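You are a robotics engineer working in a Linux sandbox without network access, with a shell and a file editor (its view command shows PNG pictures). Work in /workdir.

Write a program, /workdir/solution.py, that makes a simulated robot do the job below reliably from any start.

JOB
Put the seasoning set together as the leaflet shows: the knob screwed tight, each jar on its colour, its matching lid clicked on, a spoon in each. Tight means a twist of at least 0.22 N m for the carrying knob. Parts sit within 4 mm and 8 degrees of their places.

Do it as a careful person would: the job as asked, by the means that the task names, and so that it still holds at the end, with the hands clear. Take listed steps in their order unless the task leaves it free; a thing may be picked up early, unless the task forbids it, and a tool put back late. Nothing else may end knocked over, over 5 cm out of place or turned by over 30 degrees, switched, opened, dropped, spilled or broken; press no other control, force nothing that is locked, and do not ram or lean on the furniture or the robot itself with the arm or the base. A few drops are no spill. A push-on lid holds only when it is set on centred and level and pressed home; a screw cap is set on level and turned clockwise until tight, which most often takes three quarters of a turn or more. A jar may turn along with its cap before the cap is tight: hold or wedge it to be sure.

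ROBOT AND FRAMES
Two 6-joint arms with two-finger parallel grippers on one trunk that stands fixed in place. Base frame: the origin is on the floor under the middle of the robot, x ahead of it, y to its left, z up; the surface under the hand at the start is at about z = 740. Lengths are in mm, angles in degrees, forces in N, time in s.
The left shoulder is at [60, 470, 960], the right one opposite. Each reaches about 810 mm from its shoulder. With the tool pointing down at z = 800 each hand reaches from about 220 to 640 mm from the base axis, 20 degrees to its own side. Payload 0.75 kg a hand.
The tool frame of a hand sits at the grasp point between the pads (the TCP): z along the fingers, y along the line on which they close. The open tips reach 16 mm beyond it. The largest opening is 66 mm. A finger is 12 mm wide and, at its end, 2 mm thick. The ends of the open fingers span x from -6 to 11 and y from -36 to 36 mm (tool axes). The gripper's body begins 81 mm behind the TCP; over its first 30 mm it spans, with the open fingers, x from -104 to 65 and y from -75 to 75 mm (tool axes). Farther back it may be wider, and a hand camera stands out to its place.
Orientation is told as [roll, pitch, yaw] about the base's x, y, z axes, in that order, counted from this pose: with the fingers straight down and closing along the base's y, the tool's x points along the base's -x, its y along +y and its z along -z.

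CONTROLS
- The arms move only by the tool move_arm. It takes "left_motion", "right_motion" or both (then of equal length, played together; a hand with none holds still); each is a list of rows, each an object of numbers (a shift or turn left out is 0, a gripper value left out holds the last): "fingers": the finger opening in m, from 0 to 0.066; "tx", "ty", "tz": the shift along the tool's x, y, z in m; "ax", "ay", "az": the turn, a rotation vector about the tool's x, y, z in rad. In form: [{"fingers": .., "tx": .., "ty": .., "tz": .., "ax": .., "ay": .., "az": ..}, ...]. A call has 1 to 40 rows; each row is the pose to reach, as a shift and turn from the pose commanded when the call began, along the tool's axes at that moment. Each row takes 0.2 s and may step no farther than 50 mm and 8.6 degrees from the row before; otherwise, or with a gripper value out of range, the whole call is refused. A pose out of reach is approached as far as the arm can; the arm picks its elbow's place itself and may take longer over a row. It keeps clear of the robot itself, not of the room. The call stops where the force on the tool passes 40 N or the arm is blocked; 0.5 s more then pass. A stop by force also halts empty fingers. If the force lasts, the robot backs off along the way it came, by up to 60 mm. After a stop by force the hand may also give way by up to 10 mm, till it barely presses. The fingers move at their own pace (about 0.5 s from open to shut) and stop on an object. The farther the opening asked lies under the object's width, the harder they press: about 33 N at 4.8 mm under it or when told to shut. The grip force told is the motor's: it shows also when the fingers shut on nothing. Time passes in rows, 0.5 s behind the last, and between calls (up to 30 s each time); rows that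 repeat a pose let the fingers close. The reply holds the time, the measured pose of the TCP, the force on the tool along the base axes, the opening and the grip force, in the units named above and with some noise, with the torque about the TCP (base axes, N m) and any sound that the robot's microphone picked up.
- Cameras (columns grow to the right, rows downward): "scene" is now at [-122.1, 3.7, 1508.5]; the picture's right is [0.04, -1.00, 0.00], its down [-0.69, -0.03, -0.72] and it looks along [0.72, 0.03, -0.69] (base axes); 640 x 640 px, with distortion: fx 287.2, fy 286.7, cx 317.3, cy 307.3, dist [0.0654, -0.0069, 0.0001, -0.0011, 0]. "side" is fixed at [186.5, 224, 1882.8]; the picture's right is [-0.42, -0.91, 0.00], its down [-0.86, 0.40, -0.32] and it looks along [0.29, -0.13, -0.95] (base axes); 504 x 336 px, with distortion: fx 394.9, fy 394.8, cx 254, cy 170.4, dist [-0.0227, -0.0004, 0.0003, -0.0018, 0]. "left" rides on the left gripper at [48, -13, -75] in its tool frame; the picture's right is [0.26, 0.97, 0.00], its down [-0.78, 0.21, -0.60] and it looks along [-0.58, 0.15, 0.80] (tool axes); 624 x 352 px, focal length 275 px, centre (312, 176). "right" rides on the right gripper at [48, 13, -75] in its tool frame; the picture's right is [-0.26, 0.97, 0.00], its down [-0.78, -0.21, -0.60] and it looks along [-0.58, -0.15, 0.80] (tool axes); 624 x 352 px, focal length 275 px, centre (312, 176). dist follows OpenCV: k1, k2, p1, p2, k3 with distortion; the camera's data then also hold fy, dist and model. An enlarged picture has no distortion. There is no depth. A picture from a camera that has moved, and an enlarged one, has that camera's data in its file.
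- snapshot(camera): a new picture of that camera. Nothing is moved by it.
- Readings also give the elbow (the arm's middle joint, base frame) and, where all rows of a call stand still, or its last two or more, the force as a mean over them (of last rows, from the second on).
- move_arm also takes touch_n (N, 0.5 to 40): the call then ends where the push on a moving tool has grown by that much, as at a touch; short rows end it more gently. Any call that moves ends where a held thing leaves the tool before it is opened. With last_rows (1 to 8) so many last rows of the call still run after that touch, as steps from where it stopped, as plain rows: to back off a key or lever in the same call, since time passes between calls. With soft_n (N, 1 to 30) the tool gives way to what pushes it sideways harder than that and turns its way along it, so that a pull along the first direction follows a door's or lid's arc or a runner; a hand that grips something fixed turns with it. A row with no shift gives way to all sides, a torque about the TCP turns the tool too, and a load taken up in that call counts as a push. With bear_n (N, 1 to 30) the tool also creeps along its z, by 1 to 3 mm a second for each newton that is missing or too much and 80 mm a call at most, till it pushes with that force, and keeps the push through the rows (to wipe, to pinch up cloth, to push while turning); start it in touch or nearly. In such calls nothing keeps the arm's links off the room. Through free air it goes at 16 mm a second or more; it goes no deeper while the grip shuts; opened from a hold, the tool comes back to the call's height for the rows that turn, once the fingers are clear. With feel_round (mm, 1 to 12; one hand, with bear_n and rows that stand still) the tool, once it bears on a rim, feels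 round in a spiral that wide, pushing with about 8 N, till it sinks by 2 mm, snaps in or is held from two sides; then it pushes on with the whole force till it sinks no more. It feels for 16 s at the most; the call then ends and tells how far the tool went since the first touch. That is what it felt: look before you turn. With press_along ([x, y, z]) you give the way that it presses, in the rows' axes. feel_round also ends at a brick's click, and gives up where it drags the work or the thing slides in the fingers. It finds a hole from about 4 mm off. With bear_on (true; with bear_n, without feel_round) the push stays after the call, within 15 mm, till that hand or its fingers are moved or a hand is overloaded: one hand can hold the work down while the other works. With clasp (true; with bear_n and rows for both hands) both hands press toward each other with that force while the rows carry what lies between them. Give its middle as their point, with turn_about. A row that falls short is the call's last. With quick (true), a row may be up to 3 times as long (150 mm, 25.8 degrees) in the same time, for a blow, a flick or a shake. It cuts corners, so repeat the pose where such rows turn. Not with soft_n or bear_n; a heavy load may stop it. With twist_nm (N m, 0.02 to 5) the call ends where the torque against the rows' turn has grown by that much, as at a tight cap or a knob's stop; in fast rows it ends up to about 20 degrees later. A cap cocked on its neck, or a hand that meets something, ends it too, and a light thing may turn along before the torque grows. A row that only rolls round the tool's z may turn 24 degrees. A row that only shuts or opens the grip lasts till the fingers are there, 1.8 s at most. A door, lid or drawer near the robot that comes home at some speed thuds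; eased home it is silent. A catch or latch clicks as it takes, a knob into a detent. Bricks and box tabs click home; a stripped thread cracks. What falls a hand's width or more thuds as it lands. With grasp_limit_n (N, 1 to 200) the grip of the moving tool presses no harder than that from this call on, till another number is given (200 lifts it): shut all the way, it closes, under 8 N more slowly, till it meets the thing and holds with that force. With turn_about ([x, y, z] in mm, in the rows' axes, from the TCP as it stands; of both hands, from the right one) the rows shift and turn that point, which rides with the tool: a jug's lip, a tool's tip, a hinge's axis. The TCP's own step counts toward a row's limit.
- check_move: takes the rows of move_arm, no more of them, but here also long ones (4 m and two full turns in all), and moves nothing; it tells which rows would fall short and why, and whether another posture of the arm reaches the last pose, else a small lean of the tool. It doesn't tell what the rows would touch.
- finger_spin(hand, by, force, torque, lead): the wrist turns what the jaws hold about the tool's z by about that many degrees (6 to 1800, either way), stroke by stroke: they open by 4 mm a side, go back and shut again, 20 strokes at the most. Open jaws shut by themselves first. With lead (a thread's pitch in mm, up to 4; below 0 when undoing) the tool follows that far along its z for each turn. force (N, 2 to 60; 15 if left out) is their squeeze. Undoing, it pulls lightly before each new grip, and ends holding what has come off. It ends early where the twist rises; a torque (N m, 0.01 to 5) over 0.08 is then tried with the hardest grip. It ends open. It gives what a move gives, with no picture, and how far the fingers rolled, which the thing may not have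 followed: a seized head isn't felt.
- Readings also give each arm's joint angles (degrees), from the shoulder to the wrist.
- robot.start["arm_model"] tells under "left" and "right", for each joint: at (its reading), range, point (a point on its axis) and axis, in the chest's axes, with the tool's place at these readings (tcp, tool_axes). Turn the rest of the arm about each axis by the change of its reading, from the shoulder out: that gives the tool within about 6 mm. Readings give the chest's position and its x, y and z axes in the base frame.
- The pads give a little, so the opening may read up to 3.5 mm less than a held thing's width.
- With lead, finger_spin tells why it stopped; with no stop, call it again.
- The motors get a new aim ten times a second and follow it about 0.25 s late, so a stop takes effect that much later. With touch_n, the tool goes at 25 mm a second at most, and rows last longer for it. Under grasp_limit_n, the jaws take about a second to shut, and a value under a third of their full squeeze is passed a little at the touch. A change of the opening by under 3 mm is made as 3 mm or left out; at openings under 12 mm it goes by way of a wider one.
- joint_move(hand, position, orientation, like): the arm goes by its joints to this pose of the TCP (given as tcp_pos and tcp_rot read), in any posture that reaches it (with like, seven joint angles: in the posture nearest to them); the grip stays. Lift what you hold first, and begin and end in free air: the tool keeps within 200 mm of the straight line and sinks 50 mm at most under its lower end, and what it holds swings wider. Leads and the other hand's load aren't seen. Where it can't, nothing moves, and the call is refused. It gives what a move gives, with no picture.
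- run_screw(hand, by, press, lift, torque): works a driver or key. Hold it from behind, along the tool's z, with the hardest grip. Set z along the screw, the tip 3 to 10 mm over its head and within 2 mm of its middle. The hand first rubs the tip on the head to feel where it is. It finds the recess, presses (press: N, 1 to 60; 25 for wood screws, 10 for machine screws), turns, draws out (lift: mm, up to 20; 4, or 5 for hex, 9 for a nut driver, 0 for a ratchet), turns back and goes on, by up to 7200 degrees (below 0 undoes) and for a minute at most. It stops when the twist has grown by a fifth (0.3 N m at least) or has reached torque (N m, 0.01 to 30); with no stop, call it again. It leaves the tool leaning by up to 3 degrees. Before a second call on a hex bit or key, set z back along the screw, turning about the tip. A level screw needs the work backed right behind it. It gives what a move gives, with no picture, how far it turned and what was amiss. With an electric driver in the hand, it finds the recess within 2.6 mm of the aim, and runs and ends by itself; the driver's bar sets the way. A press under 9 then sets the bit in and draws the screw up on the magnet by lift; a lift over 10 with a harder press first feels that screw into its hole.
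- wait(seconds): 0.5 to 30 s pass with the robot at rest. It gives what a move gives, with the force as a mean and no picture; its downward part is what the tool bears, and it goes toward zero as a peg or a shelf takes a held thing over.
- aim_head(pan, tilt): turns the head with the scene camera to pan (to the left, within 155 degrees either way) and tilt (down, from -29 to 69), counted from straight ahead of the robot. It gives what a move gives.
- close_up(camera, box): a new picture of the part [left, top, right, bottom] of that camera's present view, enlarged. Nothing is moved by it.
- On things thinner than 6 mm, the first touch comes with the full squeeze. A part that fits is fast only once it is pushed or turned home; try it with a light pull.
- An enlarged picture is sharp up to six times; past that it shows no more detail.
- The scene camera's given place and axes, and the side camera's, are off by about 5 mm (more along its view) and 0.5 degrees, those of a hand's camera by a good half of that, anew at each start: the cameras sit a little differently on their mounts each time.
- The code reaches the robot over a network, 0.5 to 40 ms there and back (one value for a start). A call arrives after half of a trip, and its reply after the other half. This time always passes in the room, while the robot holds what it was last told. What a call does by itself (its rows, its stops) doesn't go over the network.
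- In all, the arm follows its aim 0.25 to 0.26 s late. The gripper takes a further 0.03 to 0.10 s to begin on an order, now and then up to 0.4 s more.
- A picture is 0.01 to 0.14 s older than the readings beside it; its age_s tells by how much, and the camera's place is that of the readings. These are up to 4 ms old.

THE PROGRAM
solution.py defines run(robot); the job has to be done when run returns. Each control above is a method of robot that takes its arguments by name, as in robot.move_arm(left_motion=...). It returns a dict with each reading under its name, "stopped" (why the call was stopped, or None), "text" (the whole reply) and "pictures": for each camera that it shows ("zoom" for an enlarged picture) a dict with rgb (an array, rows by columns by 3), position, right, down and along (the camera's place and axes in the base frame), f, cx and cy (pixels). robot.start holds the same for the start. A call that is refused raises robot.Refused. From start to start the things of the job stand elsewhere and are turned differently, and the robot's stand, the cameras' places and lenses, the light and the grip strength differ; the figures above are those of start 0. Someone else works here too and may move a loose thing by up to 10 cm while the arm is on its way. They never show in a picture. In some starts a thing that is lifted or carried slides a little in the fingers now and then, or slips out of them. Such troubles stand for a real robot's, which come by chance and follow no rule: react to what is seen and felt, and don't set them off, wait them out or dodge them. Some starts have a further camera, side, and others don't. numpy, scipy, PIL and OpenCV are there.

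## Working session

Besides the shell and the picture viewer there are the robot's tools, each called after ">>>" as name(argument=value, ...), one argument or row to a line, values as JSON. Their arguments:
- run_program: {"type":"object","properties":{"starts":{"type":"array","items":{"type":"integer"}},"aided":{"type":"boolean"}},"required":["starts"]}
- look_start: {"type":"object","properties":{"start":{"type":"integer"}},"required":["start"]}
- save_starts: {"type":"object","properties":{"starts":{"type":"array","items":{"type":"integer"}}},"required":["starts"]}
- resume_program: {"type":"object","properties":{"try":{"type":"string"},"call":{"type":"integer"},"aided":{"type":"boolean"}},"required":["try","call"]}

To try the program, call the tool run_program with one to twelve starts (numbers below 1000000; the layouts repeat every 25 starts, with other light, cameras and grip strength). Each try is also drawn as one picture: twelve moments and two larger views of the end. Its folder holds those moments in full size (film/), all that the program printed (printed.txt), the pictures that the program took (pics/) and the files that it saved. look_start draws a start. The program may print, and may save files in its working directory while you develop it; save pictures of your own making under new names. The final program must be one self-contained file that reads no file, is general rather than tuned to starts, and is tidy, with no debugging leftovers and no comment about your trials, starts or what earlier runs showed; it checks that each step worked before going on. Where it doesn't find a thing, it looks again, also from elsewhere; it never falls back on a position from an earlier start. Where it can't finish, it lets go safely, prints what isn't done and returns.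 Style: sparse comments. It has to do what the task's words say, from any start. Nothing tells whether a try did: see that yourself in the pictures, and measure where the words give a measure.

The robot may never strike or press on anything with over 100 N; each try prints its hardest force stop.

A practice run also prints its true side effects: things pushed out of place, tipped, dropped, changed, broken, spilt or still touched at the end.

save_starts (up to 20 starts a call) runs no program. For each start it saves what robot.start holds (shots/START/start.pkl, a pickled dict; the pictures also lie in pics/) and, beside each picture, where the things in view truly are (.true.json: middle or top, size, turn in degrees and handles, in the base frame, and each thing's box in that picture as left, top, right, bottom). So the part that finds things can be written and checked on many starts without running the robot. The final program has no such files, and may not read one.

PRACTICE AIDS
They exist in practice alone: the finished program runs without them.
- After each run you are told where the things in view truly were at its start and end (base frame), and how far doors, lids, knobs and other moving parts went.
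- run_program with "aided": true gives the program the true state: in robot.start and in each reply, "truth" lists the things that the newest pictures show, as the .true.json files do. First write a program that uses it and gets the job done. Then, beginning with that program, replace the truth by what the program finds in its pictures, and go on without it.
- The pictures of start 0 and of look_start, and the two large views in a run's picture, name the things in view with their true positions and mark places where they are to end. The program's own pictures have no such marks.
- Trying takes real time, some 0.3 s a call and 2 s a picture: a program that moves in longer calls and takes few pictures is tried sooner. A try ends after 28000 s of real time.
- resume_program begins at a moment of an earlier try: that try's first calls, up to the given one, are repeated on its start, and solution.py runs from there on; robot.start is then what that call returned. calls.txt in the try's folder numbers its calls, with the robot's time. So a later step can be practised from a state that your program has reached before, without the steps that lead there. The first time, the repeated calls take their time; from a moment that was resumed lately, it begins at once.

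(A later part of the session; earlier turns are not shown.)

```bash
cd /workdir && wc -l src/* && cat src/10_geom* src/20_shapes*
```

```text
  212 src/10_geom.py
  114 src/20_shapes.py
  279 src/30_vision.py
  109 src/35_search.py
  242 src/40_arm.py
   76 src/50_room.py
  279 src/60_eyes.py
  281 src/70_hands.py
  367 src/80_job.py
 1959 total
"""Assembles the seasoning set with two arms, guided by the head and hand cameras."""
import collections
import functools
import itertools

import cv2
import numpy as np
from scipy.optimize import least_squares
from scipy.spatial import ConvexHull, cKDTree
from scipy.spatial.transform import Rotation

TABLE = 740.0
UP = np.array([0.0, 0.0, 1.0])
DEG = np.pi / 180


# ---------------------------------------------------------------- geometry (mm, degrees)

def rot(axis, angle):
    i, j = (axis + 1) % 3, (axis + 2) % 3
    R = np.zeros(np.shape(angle) + (3, 3))
    R[..., axis, axis] = 1
    R[..., i, i] = R[..., j, j] = np.cos(angle * DEG)
    R[..., j, i] = np.sin(angle * DEG)
    R[..., i, j] = -R[..., j, i]
    return R


def pose(p=(0, 0, 0), R=np.eye(3)):
    T = np.zeros(np.broadcast_shapes(np.shape(p)[:-1], R.shape[:-2]) + (4, 4))
    T[..., :3, :3], T[..., :3, 3], T[..., 3, 3] = R, p, 1
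    return T


def flat(x, y, yaw=0.0, z=TABLE):
    return pose((x, y, z), rot(2, np.asarray(yaw)))


def inv(T):
    return pose(-T[:3, :3].T @ T[:3, 3], T[:3, :3].T)


def apply(T, points):
    points = np.asarray(points, float)
    return points @ T[..., :3, :3].swapaxes(-1, -2) + (T[..., None, :3, 3] if points.ndim > 1 else T[..., :3, 3])


def shifted(T, by):
    return pose(T[..., :3, 3] + by, T[..., :3, :3])


def backed(T, by):
    return T @ pose((0, 0, -by))


def from_twist(d):
    return pose(d[:3], Rotation.from_rotvec(d[3:]).as_matrix())


def to_twist(T):
    return np.r_[T[:3, 3], Rotation.from_matrix(T[:3, :3]).as_rotvec()]


def adjoint(T):
    """Carries twists from the frame T into the frame that T is given in."""
    R = T[:3, :3]
    return np.block([[R, np.cross(T[:3, 3], R, axisb=0).T], [0 * R, R]])


def norm(v):
    return np.linalg.norm(v, axis=-1)


def unit(v):
    v = np.asarray(v, float)
    return v / np.maximum(norm(v), 1e-9)[..., None]


def wrap(angle, period=360):
    return (angle + period / 2) % period - period / 2


def heading(v):
    return np.arctan2(v[..., 1], v[..., 0]) / DEG


def angle_between(a, b):
    return np.arccos(np.clip(unit(a) @ unit(b), -1, 1)) / DEG


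def align(a, b):
    """The smallest rotation that takes direction a to direction b."""
    return Rotation.from_rotvec(unit(np.cross(a, b)) * angle_between(a, b) * DEG).as_matrix()


class Frame:
    """A pose relative to a parent frame (or to the room), optionally with a shape."""

    def __init__(self, T, parent=None, shape=None):
        self.T, self.parent, self.shape = T, parent, shape

    @property
    def world(self):
        return self.T if self.parent is None else self.parent.world @ self.T

    @property
    def pos(self):
        return self.world[:3, 3]

    @property
    def axis(self):
        return self.world[:3, 2]

    def chain(self):
        return [self] + ([] if self.parent is None else self.parent.chain())

    def attach(self, parent):
        T = self.world
        self.T, self.parent = T if parent is None else inv(parent.world) @ T, parent


class Shape:
    """Turned solids, boxes and bores: edges to fit, and a distance for sight lines and clearance."""

    def __init__(self, opaque=None):
        self.rings, self.lines, self.cones, self.boxes, self.bores = [], [], [], [], []
        self.hulls, self.outlined, self.opaque = [], [], opaque or self
        self.lo, self.hi = np.full(3, np.inf), np.full(3, -np.inf)

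    def _grow(self, lo, hi):
        self.lo, self.hi = np.minimum(self.lo, lo), np.maximum(self.hi, hi)
        self.middle, self.radius = (self.lo + self.hi) / 2, norm(self.hi - self.lo) / 2
        return self

    def turned(self, profile, rings=None, outline=True):
        for (r0, z0), (r1, z1) in zip(profile, profile[1:]):
            if z1 > z0:
                self.cones.append((r0, z0, r1, z1))
                self.outlined += [(r0, z0, r1, z1)] * outline
                r = max(r0, r1)
                self._grow((-r, -r, z0), (r, r, z1))
        self.rings += [(0, 0, z, r) for r, z in (profile if rings is None else rings)]
        return self

    def box(self, lo, hi, edges=True):
        self.boxes.append((np.array(lo, float), np.array(hi, float)))
        corners = list(itertools.product(*zip(lo, hi)))
        self.lines += [(a, b) for a, b in itertools.combinations(corners, 2)
                       if edges and np.count_nonzero(np.subtract(a, b)) == 1]
        return self._grow(lo, hi)

    def hull(self, corners):
        self.hulls.append(np.unique(ConvexHull(corners).equations.round(6), axis=0))
        return self._grow(np.min(corners, 0), np.max(corners, 0))

    def bore(self, r, z0, z1, rings, at=(0, 0)):
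        self.bores.append((*at, r, z0, z1))
        self.rings += [(*at, z, r) for z in rings]
        return self

    def distance(self, P):
        r, z = np.hypot(P[..., 0], P[..., 1]), P[..., 2]
        d = np.full(r.shape, 1e3)
        for r0, z0, r1, z1 in self.cones:
            side, end = r - np.interp(z, (z0, z1), (r0, r1)), np.maximum(z0 - z, z - z1)
            d = np.minimum(d, np.where((side > 0) & (end > 0), np.hypot(side, end), np.maximum(side, end)))
        for lo, hi in self.boxes:
            out = np.maximum(lo - P, P - hi)
            d = np.minimum(d, norm(np.maximum(out, 0)) + np.minimum(out.max(-1), 0))
        for planes in self.hulls:
            d = np.minimum(d, (P @ planes[:, :3].T + planes[:, 3]).max(-1))
        for x, y, radius, z0, z1 in self.bores:
            d = np.maximum(d, np.minimum(radius - np.hypot(P[..., 0] - x, P[..., 1] - y), np.minimum(z - z0, z1 - z)))
        return d

    @functools.cache
    def cloud(self, step=2.0):
        """Points on the surface, about that far apart."""
        axes = [np.linspace(a, b, int((b - a) / 2) + 2) for a, b in zip(self.lo, self.hi)]
        grid = np.stack(np.meshgrid(*axes), -1).reshape(-1, 3)
        points = grid[np.abs(self.distance(grid) + 0.6) < 1.1]
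        points = points[np.argsort(-norm(points - self.middle))]
        return points[np.unique(((points - self.middle) // step), axis=0, return_index=True)[1]]

    @functools.cache
    def core_and_halo(self, count=60):
        """Scattered points inside the shape, and as many a little way outside it."""
        points = np.random.default_rng(0).uniform(self.lo - 10, self.hi + 10, (40000, 3))
        d = self.distance(points)
        beside = self.distance(points * (1, 1, 0) + self.middle * UP) > 4
        return points[d < 0][:count], points[(d > 4) & (d < 10) & beside][:count]

    def edges(self, eye, step):
        """Points and tangents on the creases, and on the outline as seen from the eye."""
        points, tangents = [], []
        for x, y, z, r in self.rings:
            a = np.linspace(0, 2 * np.pi, int(np.clip(2 * np.pi * r / step, 12, 90)), endpoint=False)
            points.append(np.c_[x + r * np.cos(a), y + r * np.sin(a), z + 0 * a])
            tangents.append(np.c_[-np.sin(a), np.cos(a), 0 * a])
        lines = list(self.lines)
        for r0, z0, r1, z1 in self.outlined:
            c = (r0 + (r1 - r0) * (eye[2] - z0) / (z1 - z0)) / max(np.hypot(eye[0], eye[1]), 1e-6)
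            for side in (-1, 1) if abs(c) < 1 else ():
                a = np.arctan2(eye[1], eye[0]) + side * np.arccos(c)
                lines.append([(r * np.cos(a), r * np.sin(a), z) for r, z in ((r0, z0), (r1, z1))])
        for a, b in np.array(lines, float).reshape(-1, 2, 3):
            n = int(np.clip(round(norm(b - a) / step), 0, 60))
            points.append(a + np.outer((np.arange(n) + 0.5) / max(n, 1), b - a))
            tangents.append(np.tile(unit(b - a), (n, 1)))
        return np.vstack(points), np.vstack(tangents)


# ---------------------------------------------------------------- the gripper and the parts

def finger_shape(side):
    sections = ((16, -2, 8, 1.5), (-46, -25, 27, 22), (-57, -30, 30, 26), (-81, -20, 20, 26))
    shape = Shape().hull([(x, side * y, z) for z, x0, x1, t in sections for x in (x0, x1) for y in (0, t)])
    a, b, c = (-1.87, 0, 16), (8.03, 0, 16), (8.03, side * 1.52, 16)
    shape.lines += [(a, b), (b, c), (a, (-14.03, side * 3.22, -20)), (c, (15.47, side * 16.7, -20))]
    return shape


def plate(bottom, top, hole_radius, hole_floor):
    shape = Shape().box((-83, -83, bottom), (83, 83, top))
    for seat in SEATS:
        shape.bore(hole_radius, hole_floor or -5, 40, (top, hole_floor), seat)
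    return shape


def spacer(length):
    shape = Shape().turned([(9, 0), (9, length)]).bore(4.6, -5, length + 5, (length - 1.3,))
    shape.rings += [(0, 0, length, 6.0)]
    return shape


def rack():
    shape = Shape().box((-110, -30, 0), (110, 30, 62))
    shape.rings += [(x, 0, 62, 9.1) for x in (-84, -28, 28, 84)]
    return shape


def pads(shape, places, half, bottom, top):
    for x, y in places:
        shape.box((x - half, y - half, bottom), (x + half, y + half, top), edges=False)
    return shape


FINGERS = {side: finger_shape(side) for side in (-1, 1)}
PALM = (Shape().box((-25, -75, -106), (22, 75, -81)).box((-30, -40, -200), (30, 40, -106))
        .box((-120, -24, -140), (-30, 24, -97)).box((20, -25, -104), (67, 25, -76)))
SEATS = [(43, 43), (-43, 43), (-43, -43), (43, -43)]
COLOURS = ('red', 'yellow', 'green', 'blue')
PLATE_TOP, SEAT_FLOOR, POST_TOP = 17.5, 12.7, 150.0
BAND = [(25.9, 33.7), (25.9, 52.7)]
SCOOP = [(1.5, 0), (4.5, 2.5), (6, 7), (5.8, 11), (4, 15.5), (2.1, 18), (2.1, 47.3)]
STOPPER = [(6.5, 47.3), (8.7, 49.3), (8.7, 55), (12.5, 55), (12.5, 58), (8.8, 58), (8.8, 75.7), (6, 78)]
SHAPES = {
    'stand': plate(3, PLATE_TOP, 26.85, SEAT_FLOOR)
    .turned([(4, PLATE_TOP), (4, POST_TOP - 1), (3, POST_TOP)], rings=[(4, PLATE_TOP), (3, POST_TOP)]),
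    'short spacer': spacer(22),
    'guard': plate(0, 6, 27.5, 0).turned([(11, 6), (11, 28)]).bore(4.65, -5, 40, (28,)),
    'long spacer': spacer(70),
    'knob': Shape().turned([(9.4, 0), (9.4, 12.4), (17, 16.85), (17, 27.85), (13.2, 32)]),
    'jar': Shape(Shape().turned(BAND).bore(25, 0, 70, ())).turned(BAND)
    .turned([(25.5, 0), (25.5, 58), (22.7, 62), (22.7, 70)], rings=[(25.5, 0), (22.7, 70)], outline=False),
    'lid': Shape().turned([(26, 0), (26, 12.25), (24.25, 14)]).bore(9.3, -5, 20, (13.4,)).bore(23.2, -5, 9.3, (0, 9.3)),
    'spoon': Shape().turned(SCOOP + STOPPER, rings=[(6.5, 47.3), (12.5, 55), (12.5, 58), (6, 78)]),
    'rack': rack(),
    'peg board': pads(Shape().box((-70, -25, 0), (70, 25, 8)), [(x, 0) for x in (-45, -10, 10, 45)], 3.5, 8, 24),
}
# The colours that each kind shows, and where. Jars and lids show their own.
LOOKS = {'stand': {'wood': plate(12, PLATE_TOP, 26.85, 0), 'painted': pads(Shape(), SEATS, 17, 11, 14)},
         'spoon': {'black': Shape().turned(STOPPER), 'white': Shape().turned(SCOOP)},
         'short spacer': {'white': Shape().turned([(8.5, 18), (8.5, 22)]).bore(4.6, 0, 30, ()),
                          'black': Shape().turned([(3.5, 20), (3.5, 22)])},
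         'long spacer': {'black': spacer(70)}}
FALLEN_LOOKS = {'short spacer': {'white': Shape().turned([(7, 0), (7, 22)])}}
# The ways in which a kind may rest other than upright: its tilt, the height of its middle, the step between turns.
FALLEN = {'short spacer': [(90, 9, 20)], 'long spacer': [(90, 9, 11)], 'spoon': [(101, 15.4, 10)],
          'jar': [(90, 25.8, 15), (180, 35, 360)], 'lid': [(180, 7, 360), (90, 26, 17)],
          'knob': [(90, 17, 24), (64, 15.1, 24), (180, 16, 360)]}
PERIODS = {'stand': 90, 'guard': 90, 'rack': 180, 'peg board': 180}
# Where each part is gripped: height on its axis, how far the fingertips reach past that, its width.
GRIPS = {'stand': (105, 14, 8), 'short spacer': (15, 8, 18), 'guard': (20, 9, 22), 'long spacer': (60, 10, 18),
         'knob': (22, 11, 34), 'jar': (54, 8, 51.5), 'lid': (8, 5, 52), 'spoon': (69, 8, 17.6), 'stem': (31, 5, 4.2),
         'short spacer foot': (4, 5, 18), 'long spacer foot': (14, 5, 18), 'knob foot': (4, 6, 18.8),
         'jar foot': (16, 9, 51.5), 'lid foot': (6, 5, 52)}
WEIGHTS = {'stand': 0.45, 'guard': 0.07, 'jar': 0.06, 'jar foot': 0.06}


class Thing(Frame):
    def __init__(self, kind, T=None, colour=None):
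        super().__init__(pose() if T is None else T, None, SHAPES[kind])
        self.kind, self.colour, self.name = kind, colour, f'{colour} {kind}' if colour else kind
        self.doubtful, self.not_at = False, []

    @property
    def looks(self):
        usual = LOOKS.get(self.kind, {self.colour or 'wood': self.shape.opaque})
        return usual if self.upright else FALLEN_LOOKS.get(self.kind, usual)

    @property
    def middle(self):
        return apply(self.world, self.shape.middle)

    @property
    def upright(self):
        return self.axis[2] > 0.95

    def stances(self):
        """For each way of resting, its poses with the middle over the origin of a level surface."""
        ways = [(0, self.shape.middle[2], 5 if self.kind in PERIODS else 360)] + FALLEN.get(self.kind, [])
        return [pose(height * UP, rot(2, np.arange(0, PERIODS.get(self.kind, 360), step)) @ rot(1, tilt))
                @ pose(-self.shape.middle) for tilt, height, step in ways]

    def unturned(self, basis):
        """The same freedom, without the turn that cannot be seen on a round part."""
        return basis if self.kind in PERIODS else basis * np.array([1, 1, 1, 1, 1, 0])[:, None]

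    def resting(self, shift=8.0):
        """How it may differ from where it is thought to rest."""
        loose = 4 if not self.upright else 10 if self.kind == 'spoon' else 1
        basis = freedom((shift, shift, 0.6 * loose), (0.3 * loose, 0.3 * loose, 0.8 * shift))
        return self.unturned(adjoint(inv(self.world) @ pose(self.middle)) @ basis)
```

```bash
cd /workdir && cat src/30_vision* src/35_search*
```

```text
# ---------------------------------------------------------------- pictures and model fitting

# Hue against the table, its half width, and the least strength.
HUES = {'red': (-2, 18, 0.2), 'yellow': (84, 14, 0.33), 'green': (142, 16, 0.17), 'blue': (-124, 18, 0.24),
        'wood': (57, 13, 0.1)}


def ramp(x, zero, one):
    return np.clip((x - zero) / (one - zero), 0, 1)


def blur(image, sigma):
    return cv2.GaussianBlur(image.astype(np.float32), (0, 0), sigma)


def sample(image, uv):
    count = np.size(uv) // 2
    rows = np.resize(np.asarray(uv, np.float32), (count // 1024 + 1, 1024, 2))
    out = cv2.remap(image, rows, None, cv2.INTER_LINEAR, borderMode=cv2.BORDER_CONSTANT)
    return out.reshape((-1,) + image.shape[2:])[:count].reshape(np.shape(uv)[:-1] + image.shape[2:])


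def camera_pose(picture):
    axes = np.array([picture[k] for k in ('right', 'down', 'along')], float).T
    return pose(picture['position'], Rotation.from_matrix(axes).as_matrix())


def crop(uv, size, zoom):
    """The box, shaped like the picture and inside it, that holds these pixels."""
    size = np.array(size)
    lo, hi = np.clip(uv.min(0), 0, size), np.clip(uv.max(0), 0, size)
    span = np.round(size * np.clip(((hi - lo) / size).max(), 1 / zoom, 1))
    corner = np.clip((lo + hi - span) // 2, 0, size - span)
    return [int(v) for v in np.r_[corner, corner + span]]


def mosaic(tiles, f=1200.0):
    """Joins enlarged parts of one camera's view into one picture."""
    corners = np.array([[(np.array(c) - (t['cx'], t['cy'])) * f / t['f'] for c in ((0, 0), t['rgb'].shape[1::-1])]
                        for t in tiles])
    lo = corners[:, 0].min(0)
    width, height = (corners[:, 1].max(0) - lo).astype(int)
    rgb = np.zeros((height, width, 3), np.uint8)
    for tile, corner in zip(tiles, corners[:, 0]):
        scale = f / tile['f']
        cv2.warpAffine(np.asarray(tile['rgb']), np.c_[np.eye(2) * scale, corner - lo + (scale - 1) / 2],
                       (width, height), rgb, cv2.INTER_LINEAR, cv2.BORDER_TRANSPARENT)
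    return {'rgb': rgb, 'f': f, 'cx': -lo[0], 'cy': -lo[1]}


class View:
    """A picture, its camera's frame, and the gripper frames that may stand in the way."""

    def __init__(self, picture, camera, blockers=()):
        self.picture, self.rgb, self.camera, self.blockers = picture, np.asarray(picture['rgb']), camera, list(blockers)
        self.f, self.centre = float(picture['f']), np.array([picture['cx'], picture['cy']], float) - 0.5
        self.size = np.array(self.rgb.shape[1::-1])

    def project(self, points):
        P = apply(inv(self.camera.world), points)
        return P[..., :2] / np.maximum(P[..., 2:], 1.0) * self.f + self.centre

    def inside(self, uv, margin=3):
        return np.all((uv >= margin) & (uv <= self.size - 1 - margin), axis=-1)

    def on_level(self, uv, z):
        T = self.camera.world
        xy = (np.asarray(uv, float) - self.centre) / self.f
        ray = xy @ T[:3, :2].T + T[:3, 2]
        return T[:3, 3] + ray * ((z - T[2, 3]) / np.minimum(ray[..., 2:], -1e-3))

    def scale(self, point):
        return self.f / norm(point - self.camera.pos)

    def tensor(self):
        """Colour structure tensor of the picture's relative contrast."""
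        image = blur(self.rgb, 0.9)
        level = blur(image.mean(2), 3.0) + 35
        gx, gy = (cv2.Scharr(image, -1, 1 - k, k) / (32 * level[..., None]) for k in (0, 1))
        return np.dstack([(gx * gx).sum(2), (gx * gy).sum(2), (gy * gy).sum(2)])

    def colours(self):
        """How surely each pixel shows each colour, judged against the table near it."""
        logs = np.log(blur(self.rgb, 0.8) + 6)
        tone = np.dstack([logs[..., 0] - logs[..., 1], logs[..., 1] - logs[..., 2], logs.mean(2)])
        size = tuple(self.size)
        small = cv2.resize(tone, (160, 160 * size[1] // size[0]), interpolation=cv2.INTER_NEAREST)
        grid = np.stack(np.meshgrid(*map(np.arange, small.shape[1::-1])), -1) * size[0] / 160
        points = self.on_level(grid, TABLE)
        clear = self.visible(points.reshape(-1, 3), ()).reshape(grid.shape[:2])
        likely = clear & np.all(np.abs(points[..., :2] - (500, 30)) < (300, 570), -1)
        tones = np.vstack([small[likely], tone[size[1] // 4, size[0] // 2]]) / (1, 1, 8)
        table = tones[::7][np.argmax(cKDTree(tones).query_ball_point(tones[::7], 0.04, return_length=True))] * (1, 1, 8)
        for spread, reach in ((0.06, 8), (0.045, 4), (0.04, 3)):
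            weight = (np.exp(-0.5 * norm((small - table) / (spread, spread, 0.3)) ** 2) * likely)[..., None]
            table = (blur(small * weight, reach) + 0.02 * table) / (blur(weight, reach)[..., None] + 0.02)
        a, b, light = np.moveaxis(tone - cv2.resize(table.astype(np.float32), size), -1, 0)
        hue, vivid = np.arctan2(b, a) / DEG, np.hypot(a, b)
        maps = {name: ramp(np.abs(wrap(hue - middle)), width + 8, width) * ramp(vivid, least, least + 0.15)
                for name, (middle, width, least) in HUES.items()}
        maps['painted'] = sum(maps[name] for name in COLOURS)
        maps['wood'] = maps['wood'] * (1 - maps['yellow'])
        maps['black'] = ramp(light, -0.55, -0.9) * ramp(vivid, 0.45, 0.3)
        maps['white'] = ramp(b, -0.02, -0.06) * ramp(vivid, 0.25, 0.18) * ramp(light, -0.7, -0.45)
        maps['table'] = ramp(vivid, 0.14, 0.1)
        maps['clear'] = cv2.resize(cv2.erode(clear.astype(np.float32), np.ones((3, 3))), size) * (self.rgb.max(2) > 0)
        return {name: (image * maps['clear']).astype(np.float32) for name, image in maps.items()}

    def visible(self, points, bodies, gap=0.35, glass=True):
        """Which points are in the picture and not behind one of the bodies or a gripper."""
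        eye = self.camera.pos
        seen = self.inside(self.project(points), -40) & ((points - eye) @ self.camera.axis > 20)
        length, ray = norm(eye - points), unit(eye - points)
        for body in list(bodies) + self.blockers:
            shape, back = body.shape.opaque if glass else body.shape, inv(body.world)
            start, way = apply(back, points), ray @ back[:3, :3].T
            with np.errstate(divide='ignore', invalid='ignore'):
                a, b = (shape.lo - 6 - start) / way, (shape.hi + 6 - start) / way
            near = np.maximum(np.fmin(a, b).max(1), 0.5)
            far = np.minimum(np.fmax(a, b).min(1), length - 25)
            i = np.flatnonzero(seen & (far > near))
            if len(i):
                steps = near[i, None] + (far - near)[i, None] * np.linspace(0, 1, 36) ** 1.5
                depth = shape.distance(start[i, None] + way[i, None] * steps[..., None]).min(1)
                seen[i] = depth > (1.0 if body in self.blockers else -gap)
        return seen


def across(tensor, normal):
    """Squared contrast across edges with this normal, less what runs the wrong way."""
    nx, ny = normal[..., 0], normal[..., 1]
    a = tensor[..., 0] * nx * nx + 2 * tensor[..., 1] * nx * ny + tensor[..., 2] * ny * ny
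    return np.maximum(3 * a - 2 * (tensor[..., 0] + tensor[..., 2]), 0)


def trust(contrast2):
    return contrast2 / (contrast2 + 0.028 ** 2)


class Outline:
    """The edges of one body that one view should show."""

    def __init__(self, view, body, others=(), spacing=4.0):
        self.view, self.body = view, body
        T = body.world
        step = spacing / view.scale(apply(T, body.shape.middle))
        points, tangents = body.shape.edges(apply(inv(T), view.camera.pos), max(step, 0.7))
        seen = view.visible(apply(T, points), {body, *others} - set(view.blockers))
        self.points, self.tangents = points[seen], tangents[seen]
        self.place()

    def place(self):
        T = self.body.world
        self.xyz = apply(T, self.points)
        self.uv = self.view.project(self.xyz)
        along = unit(self.view.project(apply(T, self.points + 0.1 * self.tangents)) - self.uv)
        self.normal = along[:, ::-1] * (1, -1)

    def find_edges(self, reach, keep=4):
        """For each point, the offsets and strengths of the best edges along its normal."""
        offsets = np.arange(-np.ceil(reach) - 1, np.ceil(reach) + 1.1, 0.5)
        uv = self.uv[:, None] + self.normal[:, None] * offsets[:, None]
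        c = across(sample(self.view.tensor, uv), self.normal[:, None]) * self.view.inside(uv, 1)
        g = np.sqrt(c)
        left, mid, right = g[:, :-4], g[:, 2:-2], g[:, 4:]
        peak = (mid >= g[:, 1:-3]) & (mid > g[:, 3:-1]) & (left > 0) & (right > 0)
        strength = np.where(peak, trust(c[:, 2:-2]), 0)
        fine = np.clip((right - left) / np.maximum(2 * (2 * mid - left - right), 1e-9), -0.5, 0.5)
        best = np.argsort(-strength, 1)[:, :keep]
        return np.take_along_axis(offsets[2:-2] + fine, best, 1), np.take_along_axis(strength, best, 1)

    def support(self, within=1.3):
        """The share of the outline that lies on an edge in the picture."""
        self.place()
        shown = self.view.inside(self.uv)
        if shown.sum() < 6:
            return 0.0
        offset, strength = self.find_edges(3)
        return float((np.minimum(2 * strength, 1) * (np.abs(offset) < within)).max(1)[shown].mean())

    def slope(self, frame):
        """Pixels that each point moves along its normal per twist of the frame."""
        sign = (frame in self.body.chain()) - (frame in self.view.camera.chain())
        C, T = self.view.camera.world, frame.world
        P = apply(inv(C), self.xyz)
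        pull = np.c_[self.normal, -(self.normal * P[:, :2]).sum(1) / P[:, 2]] * (self.view.f / P[:, 2:])
        pull = pull @ C[:3, :3].T @ T[:3, :3]
        return sign * np.c_[pull, np.cross(apply(inv(T), self.xyz), pull)]


def support(outlines):
    counts = [o.view.inside(o.uv).sum() for o in outlines]
    return np.average([o.support() for o in outlines], weights=counts) if sum(counts) else 0.0


def best_shift(outlines, radius):
    """The shift in the picture, within the radius, that lays these outlines best on its edges."""
    view = outlines[0].view
    uv, normal = np.vstack([o.uv for o in outlines]), np.vstack([o.normal for o in outlines])
    cell = max(1.0, radius / 24)
    n = int(np.ceil(radius / cell))
    sector = np.round(np.arctan2(normal[:, 1], normal[:, 0]) / (np.pi / 8)).astype(int) % 8
    grid = np.stack(np.meshgrid(np.arange(-n, n + 1), np.arange(-n, n + 1)), -1).reshape(-1, 2) * cell
    score = np.zeros(len(grid))
    lo = np.clip(uv.min(0) - 1.4 * radius - 12, 0, view.size - 2).astype(int)
    hi = np.clip(uv.max(0) + 1.4 * radius + 12, lo + 2, view.size).astype(int)
    tensor = view.tensor[lo[1]:hi[1], lo[0]:hi[0]]
    for k in np.unique(sector):
        edge = trust(across(tensor, np.array([np.cos(k * np.pi / 8), np.sin(k * np.pi / 8)], np.float32)))
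        edge = blur(edge, 0.8 * cell + 0.4) - 0.7 * blur(edge, 3 * cell + 3)
        score += sample(edge, uv[sector == k, None] - lo + grid).sum(0)
    score *= 1 - 0.3 * (norm(grid) / radius) ** 2
    return grid[np.argmax(np.where(norm(grid) <= radius, score, 0))]


def freedom(shift, turn):
    """Twists of one standard deviation along and about a frame's own axes."""
    return np.diag(np.r_[np.broadcast_to(shift, 3), np.broadcast_to(turn, 3) * DEG])


def fit(groups, free, others=()):
    """Moves the free frames until the bodies' edges lie on those in the pictures.

    groups: (view, bodies, search radius in mm); free: frame -> its likely twists as columns.
    Returns the outlines and each frame's remaining covariance.
    """
    frames = list(free)
    start = {f: f.T.copy() for f in frames}
    ends = np.cumsum([0] + [free[f].shape[1] for f in frames])
    spans = {f: slice(a, b) for f, a, b in zip(frames, ends, ends[1:])}
    u, hessian = np.zeros(ends[-1]), np.eye(ends[-1])
    others = {*others, *(b for _, bodies, _ in groups for b in bodies)}

    def trace():
        sets = [[Outline(view, b, others) for b in bodies] for view, bodies, _ in groups]
        return [[o for o in outlines if len(o.points)] for outlines in sets]

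    def slopes(outline):
        return np.hstack([outline.slope(f) @ free[f] for f in frames])

    def solve(J, target, weight):
        H = J.T @ (J * weight[:, None]) + np.eye(len(u))
        return np.linalg.solve(H, J.T @ (weight * target) - u), H

    def advance(step):
        u[:] += step
        for f in frames:
            f.T = start[f] @ from_twist(free[f] @ u[spans[f]])

    rough = []
    for (view, bodies, radius), outlines in zip(groups, trace()):
        if radius and outlines:
            shift = best_shift(outlines, max(3.0, radius * view.scale(outlines[0].xyz.mean(0))))
            rough += [(slopes(o), o.normal @ shift) for o in outlines]
    if rough:
        J, target = np.vstack([r[0] for r in rough]), np.concatenate([r[1] for r in rough])
        advance(solve(J, target, np.full(len(J), 0.003))[0])
    outlines = []
    for retrace, widths in ((1, (7, 5, 4)), (0, (4, 3, 2.2)), (1, (2.2, 1.6, 1.2)), (0, (1.2, 1.0, 1.0))):
        if retrace:
            outlines = sum(trace(), [])
        if not outlines:
            break
        for o in outlines:
            o.place()
        J = np.vstack([slopes(o) for o in outlines])
        offset, strength = (np.vstack(a) for a in zip(*[o.find_edges(2.5 * widths[0]) for o in outlines]))
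        step = np.zeros(len(u))
        for width in np.repeat(widths, 3):
            w = strength * np.exp(-0.5 * ((offset - (J @ step)[:, None]) / width) ** 2)
            total = w.sum(1) + 1e-9
            step, hessian = solve(J, (w * offset).sum(1) / total, total / (total + 0.3) / (2 * width ** 2))
        advance(step)
    spread = np.linalg.inv(hessian)
    return outlines, {f: free[f] @ spread[spans[f], spans[f]] @ free[f].T for f in frames}


# ---------------------------------------------------------------- finding things

AREA = np.array([[170.0, -590.0], [790.0, 610.0]])
FOUND, SURE = 0.44, 0.6


def shown(views, colour, points, others=(), alike=()):
    """The share of the points that show the colour, of those not behind the others nor before what is alike."""
    found = seen = 0
    for view in views:
        uv, sight = view.project(points), 1
        if others:
            sight = view.visible(points, others, -1.0) & view.visible(view.on_level(uv, TABLE), alike, -1.5)
        found = found + (sample(view.colours[colour], uv) * sight).sum(-1)
        seen = seen + (sample(view.colours['clear'], uv) * sight).sum(-1)
    return found / (seen + 0.15 * points.shape[-2])


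def likeness(views, thing, T, others=()):
    """How much more the thing's colours show on it than round it, were it at T."""
    total = 0
    for colour, shape in thing.looks.items():
        core, halo = (apply(T, points) for points in shape.core_and_halo())
        alike = [o for o in others if colour in o.looks or colour in COLOURS and o.kind == 'stand']
        total = total + shown(views, colour, core, others, alike) - 0.7 * shown(views, colour, halo, others, alike)
    return total / len(thing.looks)


def overlap(thing, others):
    """How deep the thing reaches into any of the others."""
    points = apply(thing.world, thing.shape.cloud(max(thing.shape.radius / 8, 2.0)))
    return -min([0.0] + [o.shape.distance(apply(inv(o.world), points)).min() for o in others
                         if norm(o.middle - thing.middle) < o.shape.radius + thing.shape.radius])


def refine(views, thing, others, shift=8.0, turn=None):
    """Fits a thing to the views, resting unless a turn is given; tells how well its edges and colours then agree."""
    views = [v for v in views if sample(v.colours['clear'], v.project(apply(thing.world, thing.shape.cloud(15.0)))).any()]
    free = thing.unturned(adjoint(pose(thing.shape.middle)) @ freedom(shift, turn)) if turn else thing.resting(shift)
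    outlines, _ = fit([(v, [thing], shift) for v in views], {thing: free}, others)
    return float(np.sqrt(support(outlines) * max(likeness(views, thing, thing.world, others), 0)))


def candidates(views, thing, stances, spots, step, others):
    """The few poses of the thing, in these stances on these spots, that its colours speak for most."""
    thing.T = stances[0]
    colour, shape = next(iter(thing.looks.items()))
    probes = apply(stances[0], shape.core_and_halo()[0][:8]) + spots[:, None]
    spots = spots[np.max([shown([v], colour, probes) for v in views], 0) > 0.2]
    poses = shifted(stances[:, None], spots)
    scores, poses = np.concatenate([likeness(views, thing, row) for row in poses]), poses.reshape(-1, 4, 4)
    marks = apply(poses, thing.shape.middle + np.outer((-0.3, 0.3), UP) * thing.shape.hi[2]).reshape(-1, 6)
    rough = []
    for _ in range(60):
        if scores.max(initial=0) < 0.1:
            break
        i = np.argmax(scores)
        scores[norm(marks - marks[i]) < 4 * step] = 0
        thing.T = poses[i]
        if overlap(thing, others) < 4 + step / 2 and all(norm(thing.middle - p) > 25 for p in thing.not_at):
            rough.append((likeness(views, thing, thing.T, others), thing.T))
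    rough.sort(key=lambda r: -r[0])
    return [T for score, T in rough[:5] if score > max(0.7 * rough[0][0], 0.05)]


def search(views, thing, others):
    """Looks for the thing all over the table; leaves it at the best match and tells how good that is."""
    step = max(3.0, thing.shape.radius / 14)
    spots = np.stack(np.meshgrid(*(np.arange(a, b, step) for a, b in AREA.T), [TABLE]), -1).reshape(-1, 3)
    for board in others:
        if board.kind in ('peg board', 'stand', 'guard') and thing.kind not in PERIODS:
            hi = board.shape.boxes[0][1]
            spots[np.all(np.abs(apply(inv(board.world), spots)[:, :2]) < hi[:2], 1), 2] = board.pos[2] + hi[2]
    best = 0.0, thing.T
    for way, stances in enumerate(thing.stances()):
        usual = way == 0 or thing.kind == 'spoon'
        for thing.T in candidates(views, thing, stances, spots, step, others) if usual or best[0] < SURE else ():
            score = refine(views, thing, others, 1.5 * step) * (1 if usual else 0.85)
            if score > best[0] and overlap(thing, others) < 5:
                best = score, thing.T
    score, thing.T = best
    return score


def settle(views, thing, others):
    """Finds how a thing near its supposed place stands, lies or leans; tells how good the match is."""
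    count = np.arange(201)
    turns = rot(2, 137.5 * count) @ rot(1, np.arccos(1 - count / 100) / DEG)
    poses = pose(thing.middle, turns) @ pose(-thing.shape.middle)
    steps, rim = np.array(list(itertools.product((0, -1, 1), repeat=3))), thing.shape.cloud(6.0)
    upright, thing.T = flat(*thing.middle[:2]), poses[-1]
    for size in (16, 12, 8, 6, 4, 2, 2):
        trials = shifted(poses[:, None], size * steps)
        sunk = TABLE - apply(poses, rim)[..., 2].min(1, keepdims=True) - size * steps[:, 2]
        scores = likeness(views, thing, trials) - 0.03 * np.maximum(sunk - 2, 0) - 0.001 * np.abs(sunk)
        poses, scores = trials[count, scores.argmax(1)], scores.max(1)
    thing.T, results = upright, []
    for k in range(14):
        i = np.argmax(scores)
        thing.T = poses[i] if k else upright
        scores[angle_between(poses[:, :3, 2], thing.axis) < 24] = -1
        for shift in (5, 2):
            score = refine(views, thing, others, shift, 2 * shift)
        sunk = TABLE - apply(thing.T, rim)[:, 2].min()
        results.append((score - 0.02 * max(sunk - 4, 0) - 0.02 * max(overlap(thing, others) - 4, 0), thing.T))
    score, thing.T = max(results, key=lambda r: r[0])
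    if thing.axis[2] > 0.98 and thing.pos[2] < TABLE + 4 and thing.kind != 'spoon':
        thing.T = flat(*thing.middle[:2])
    return score
```

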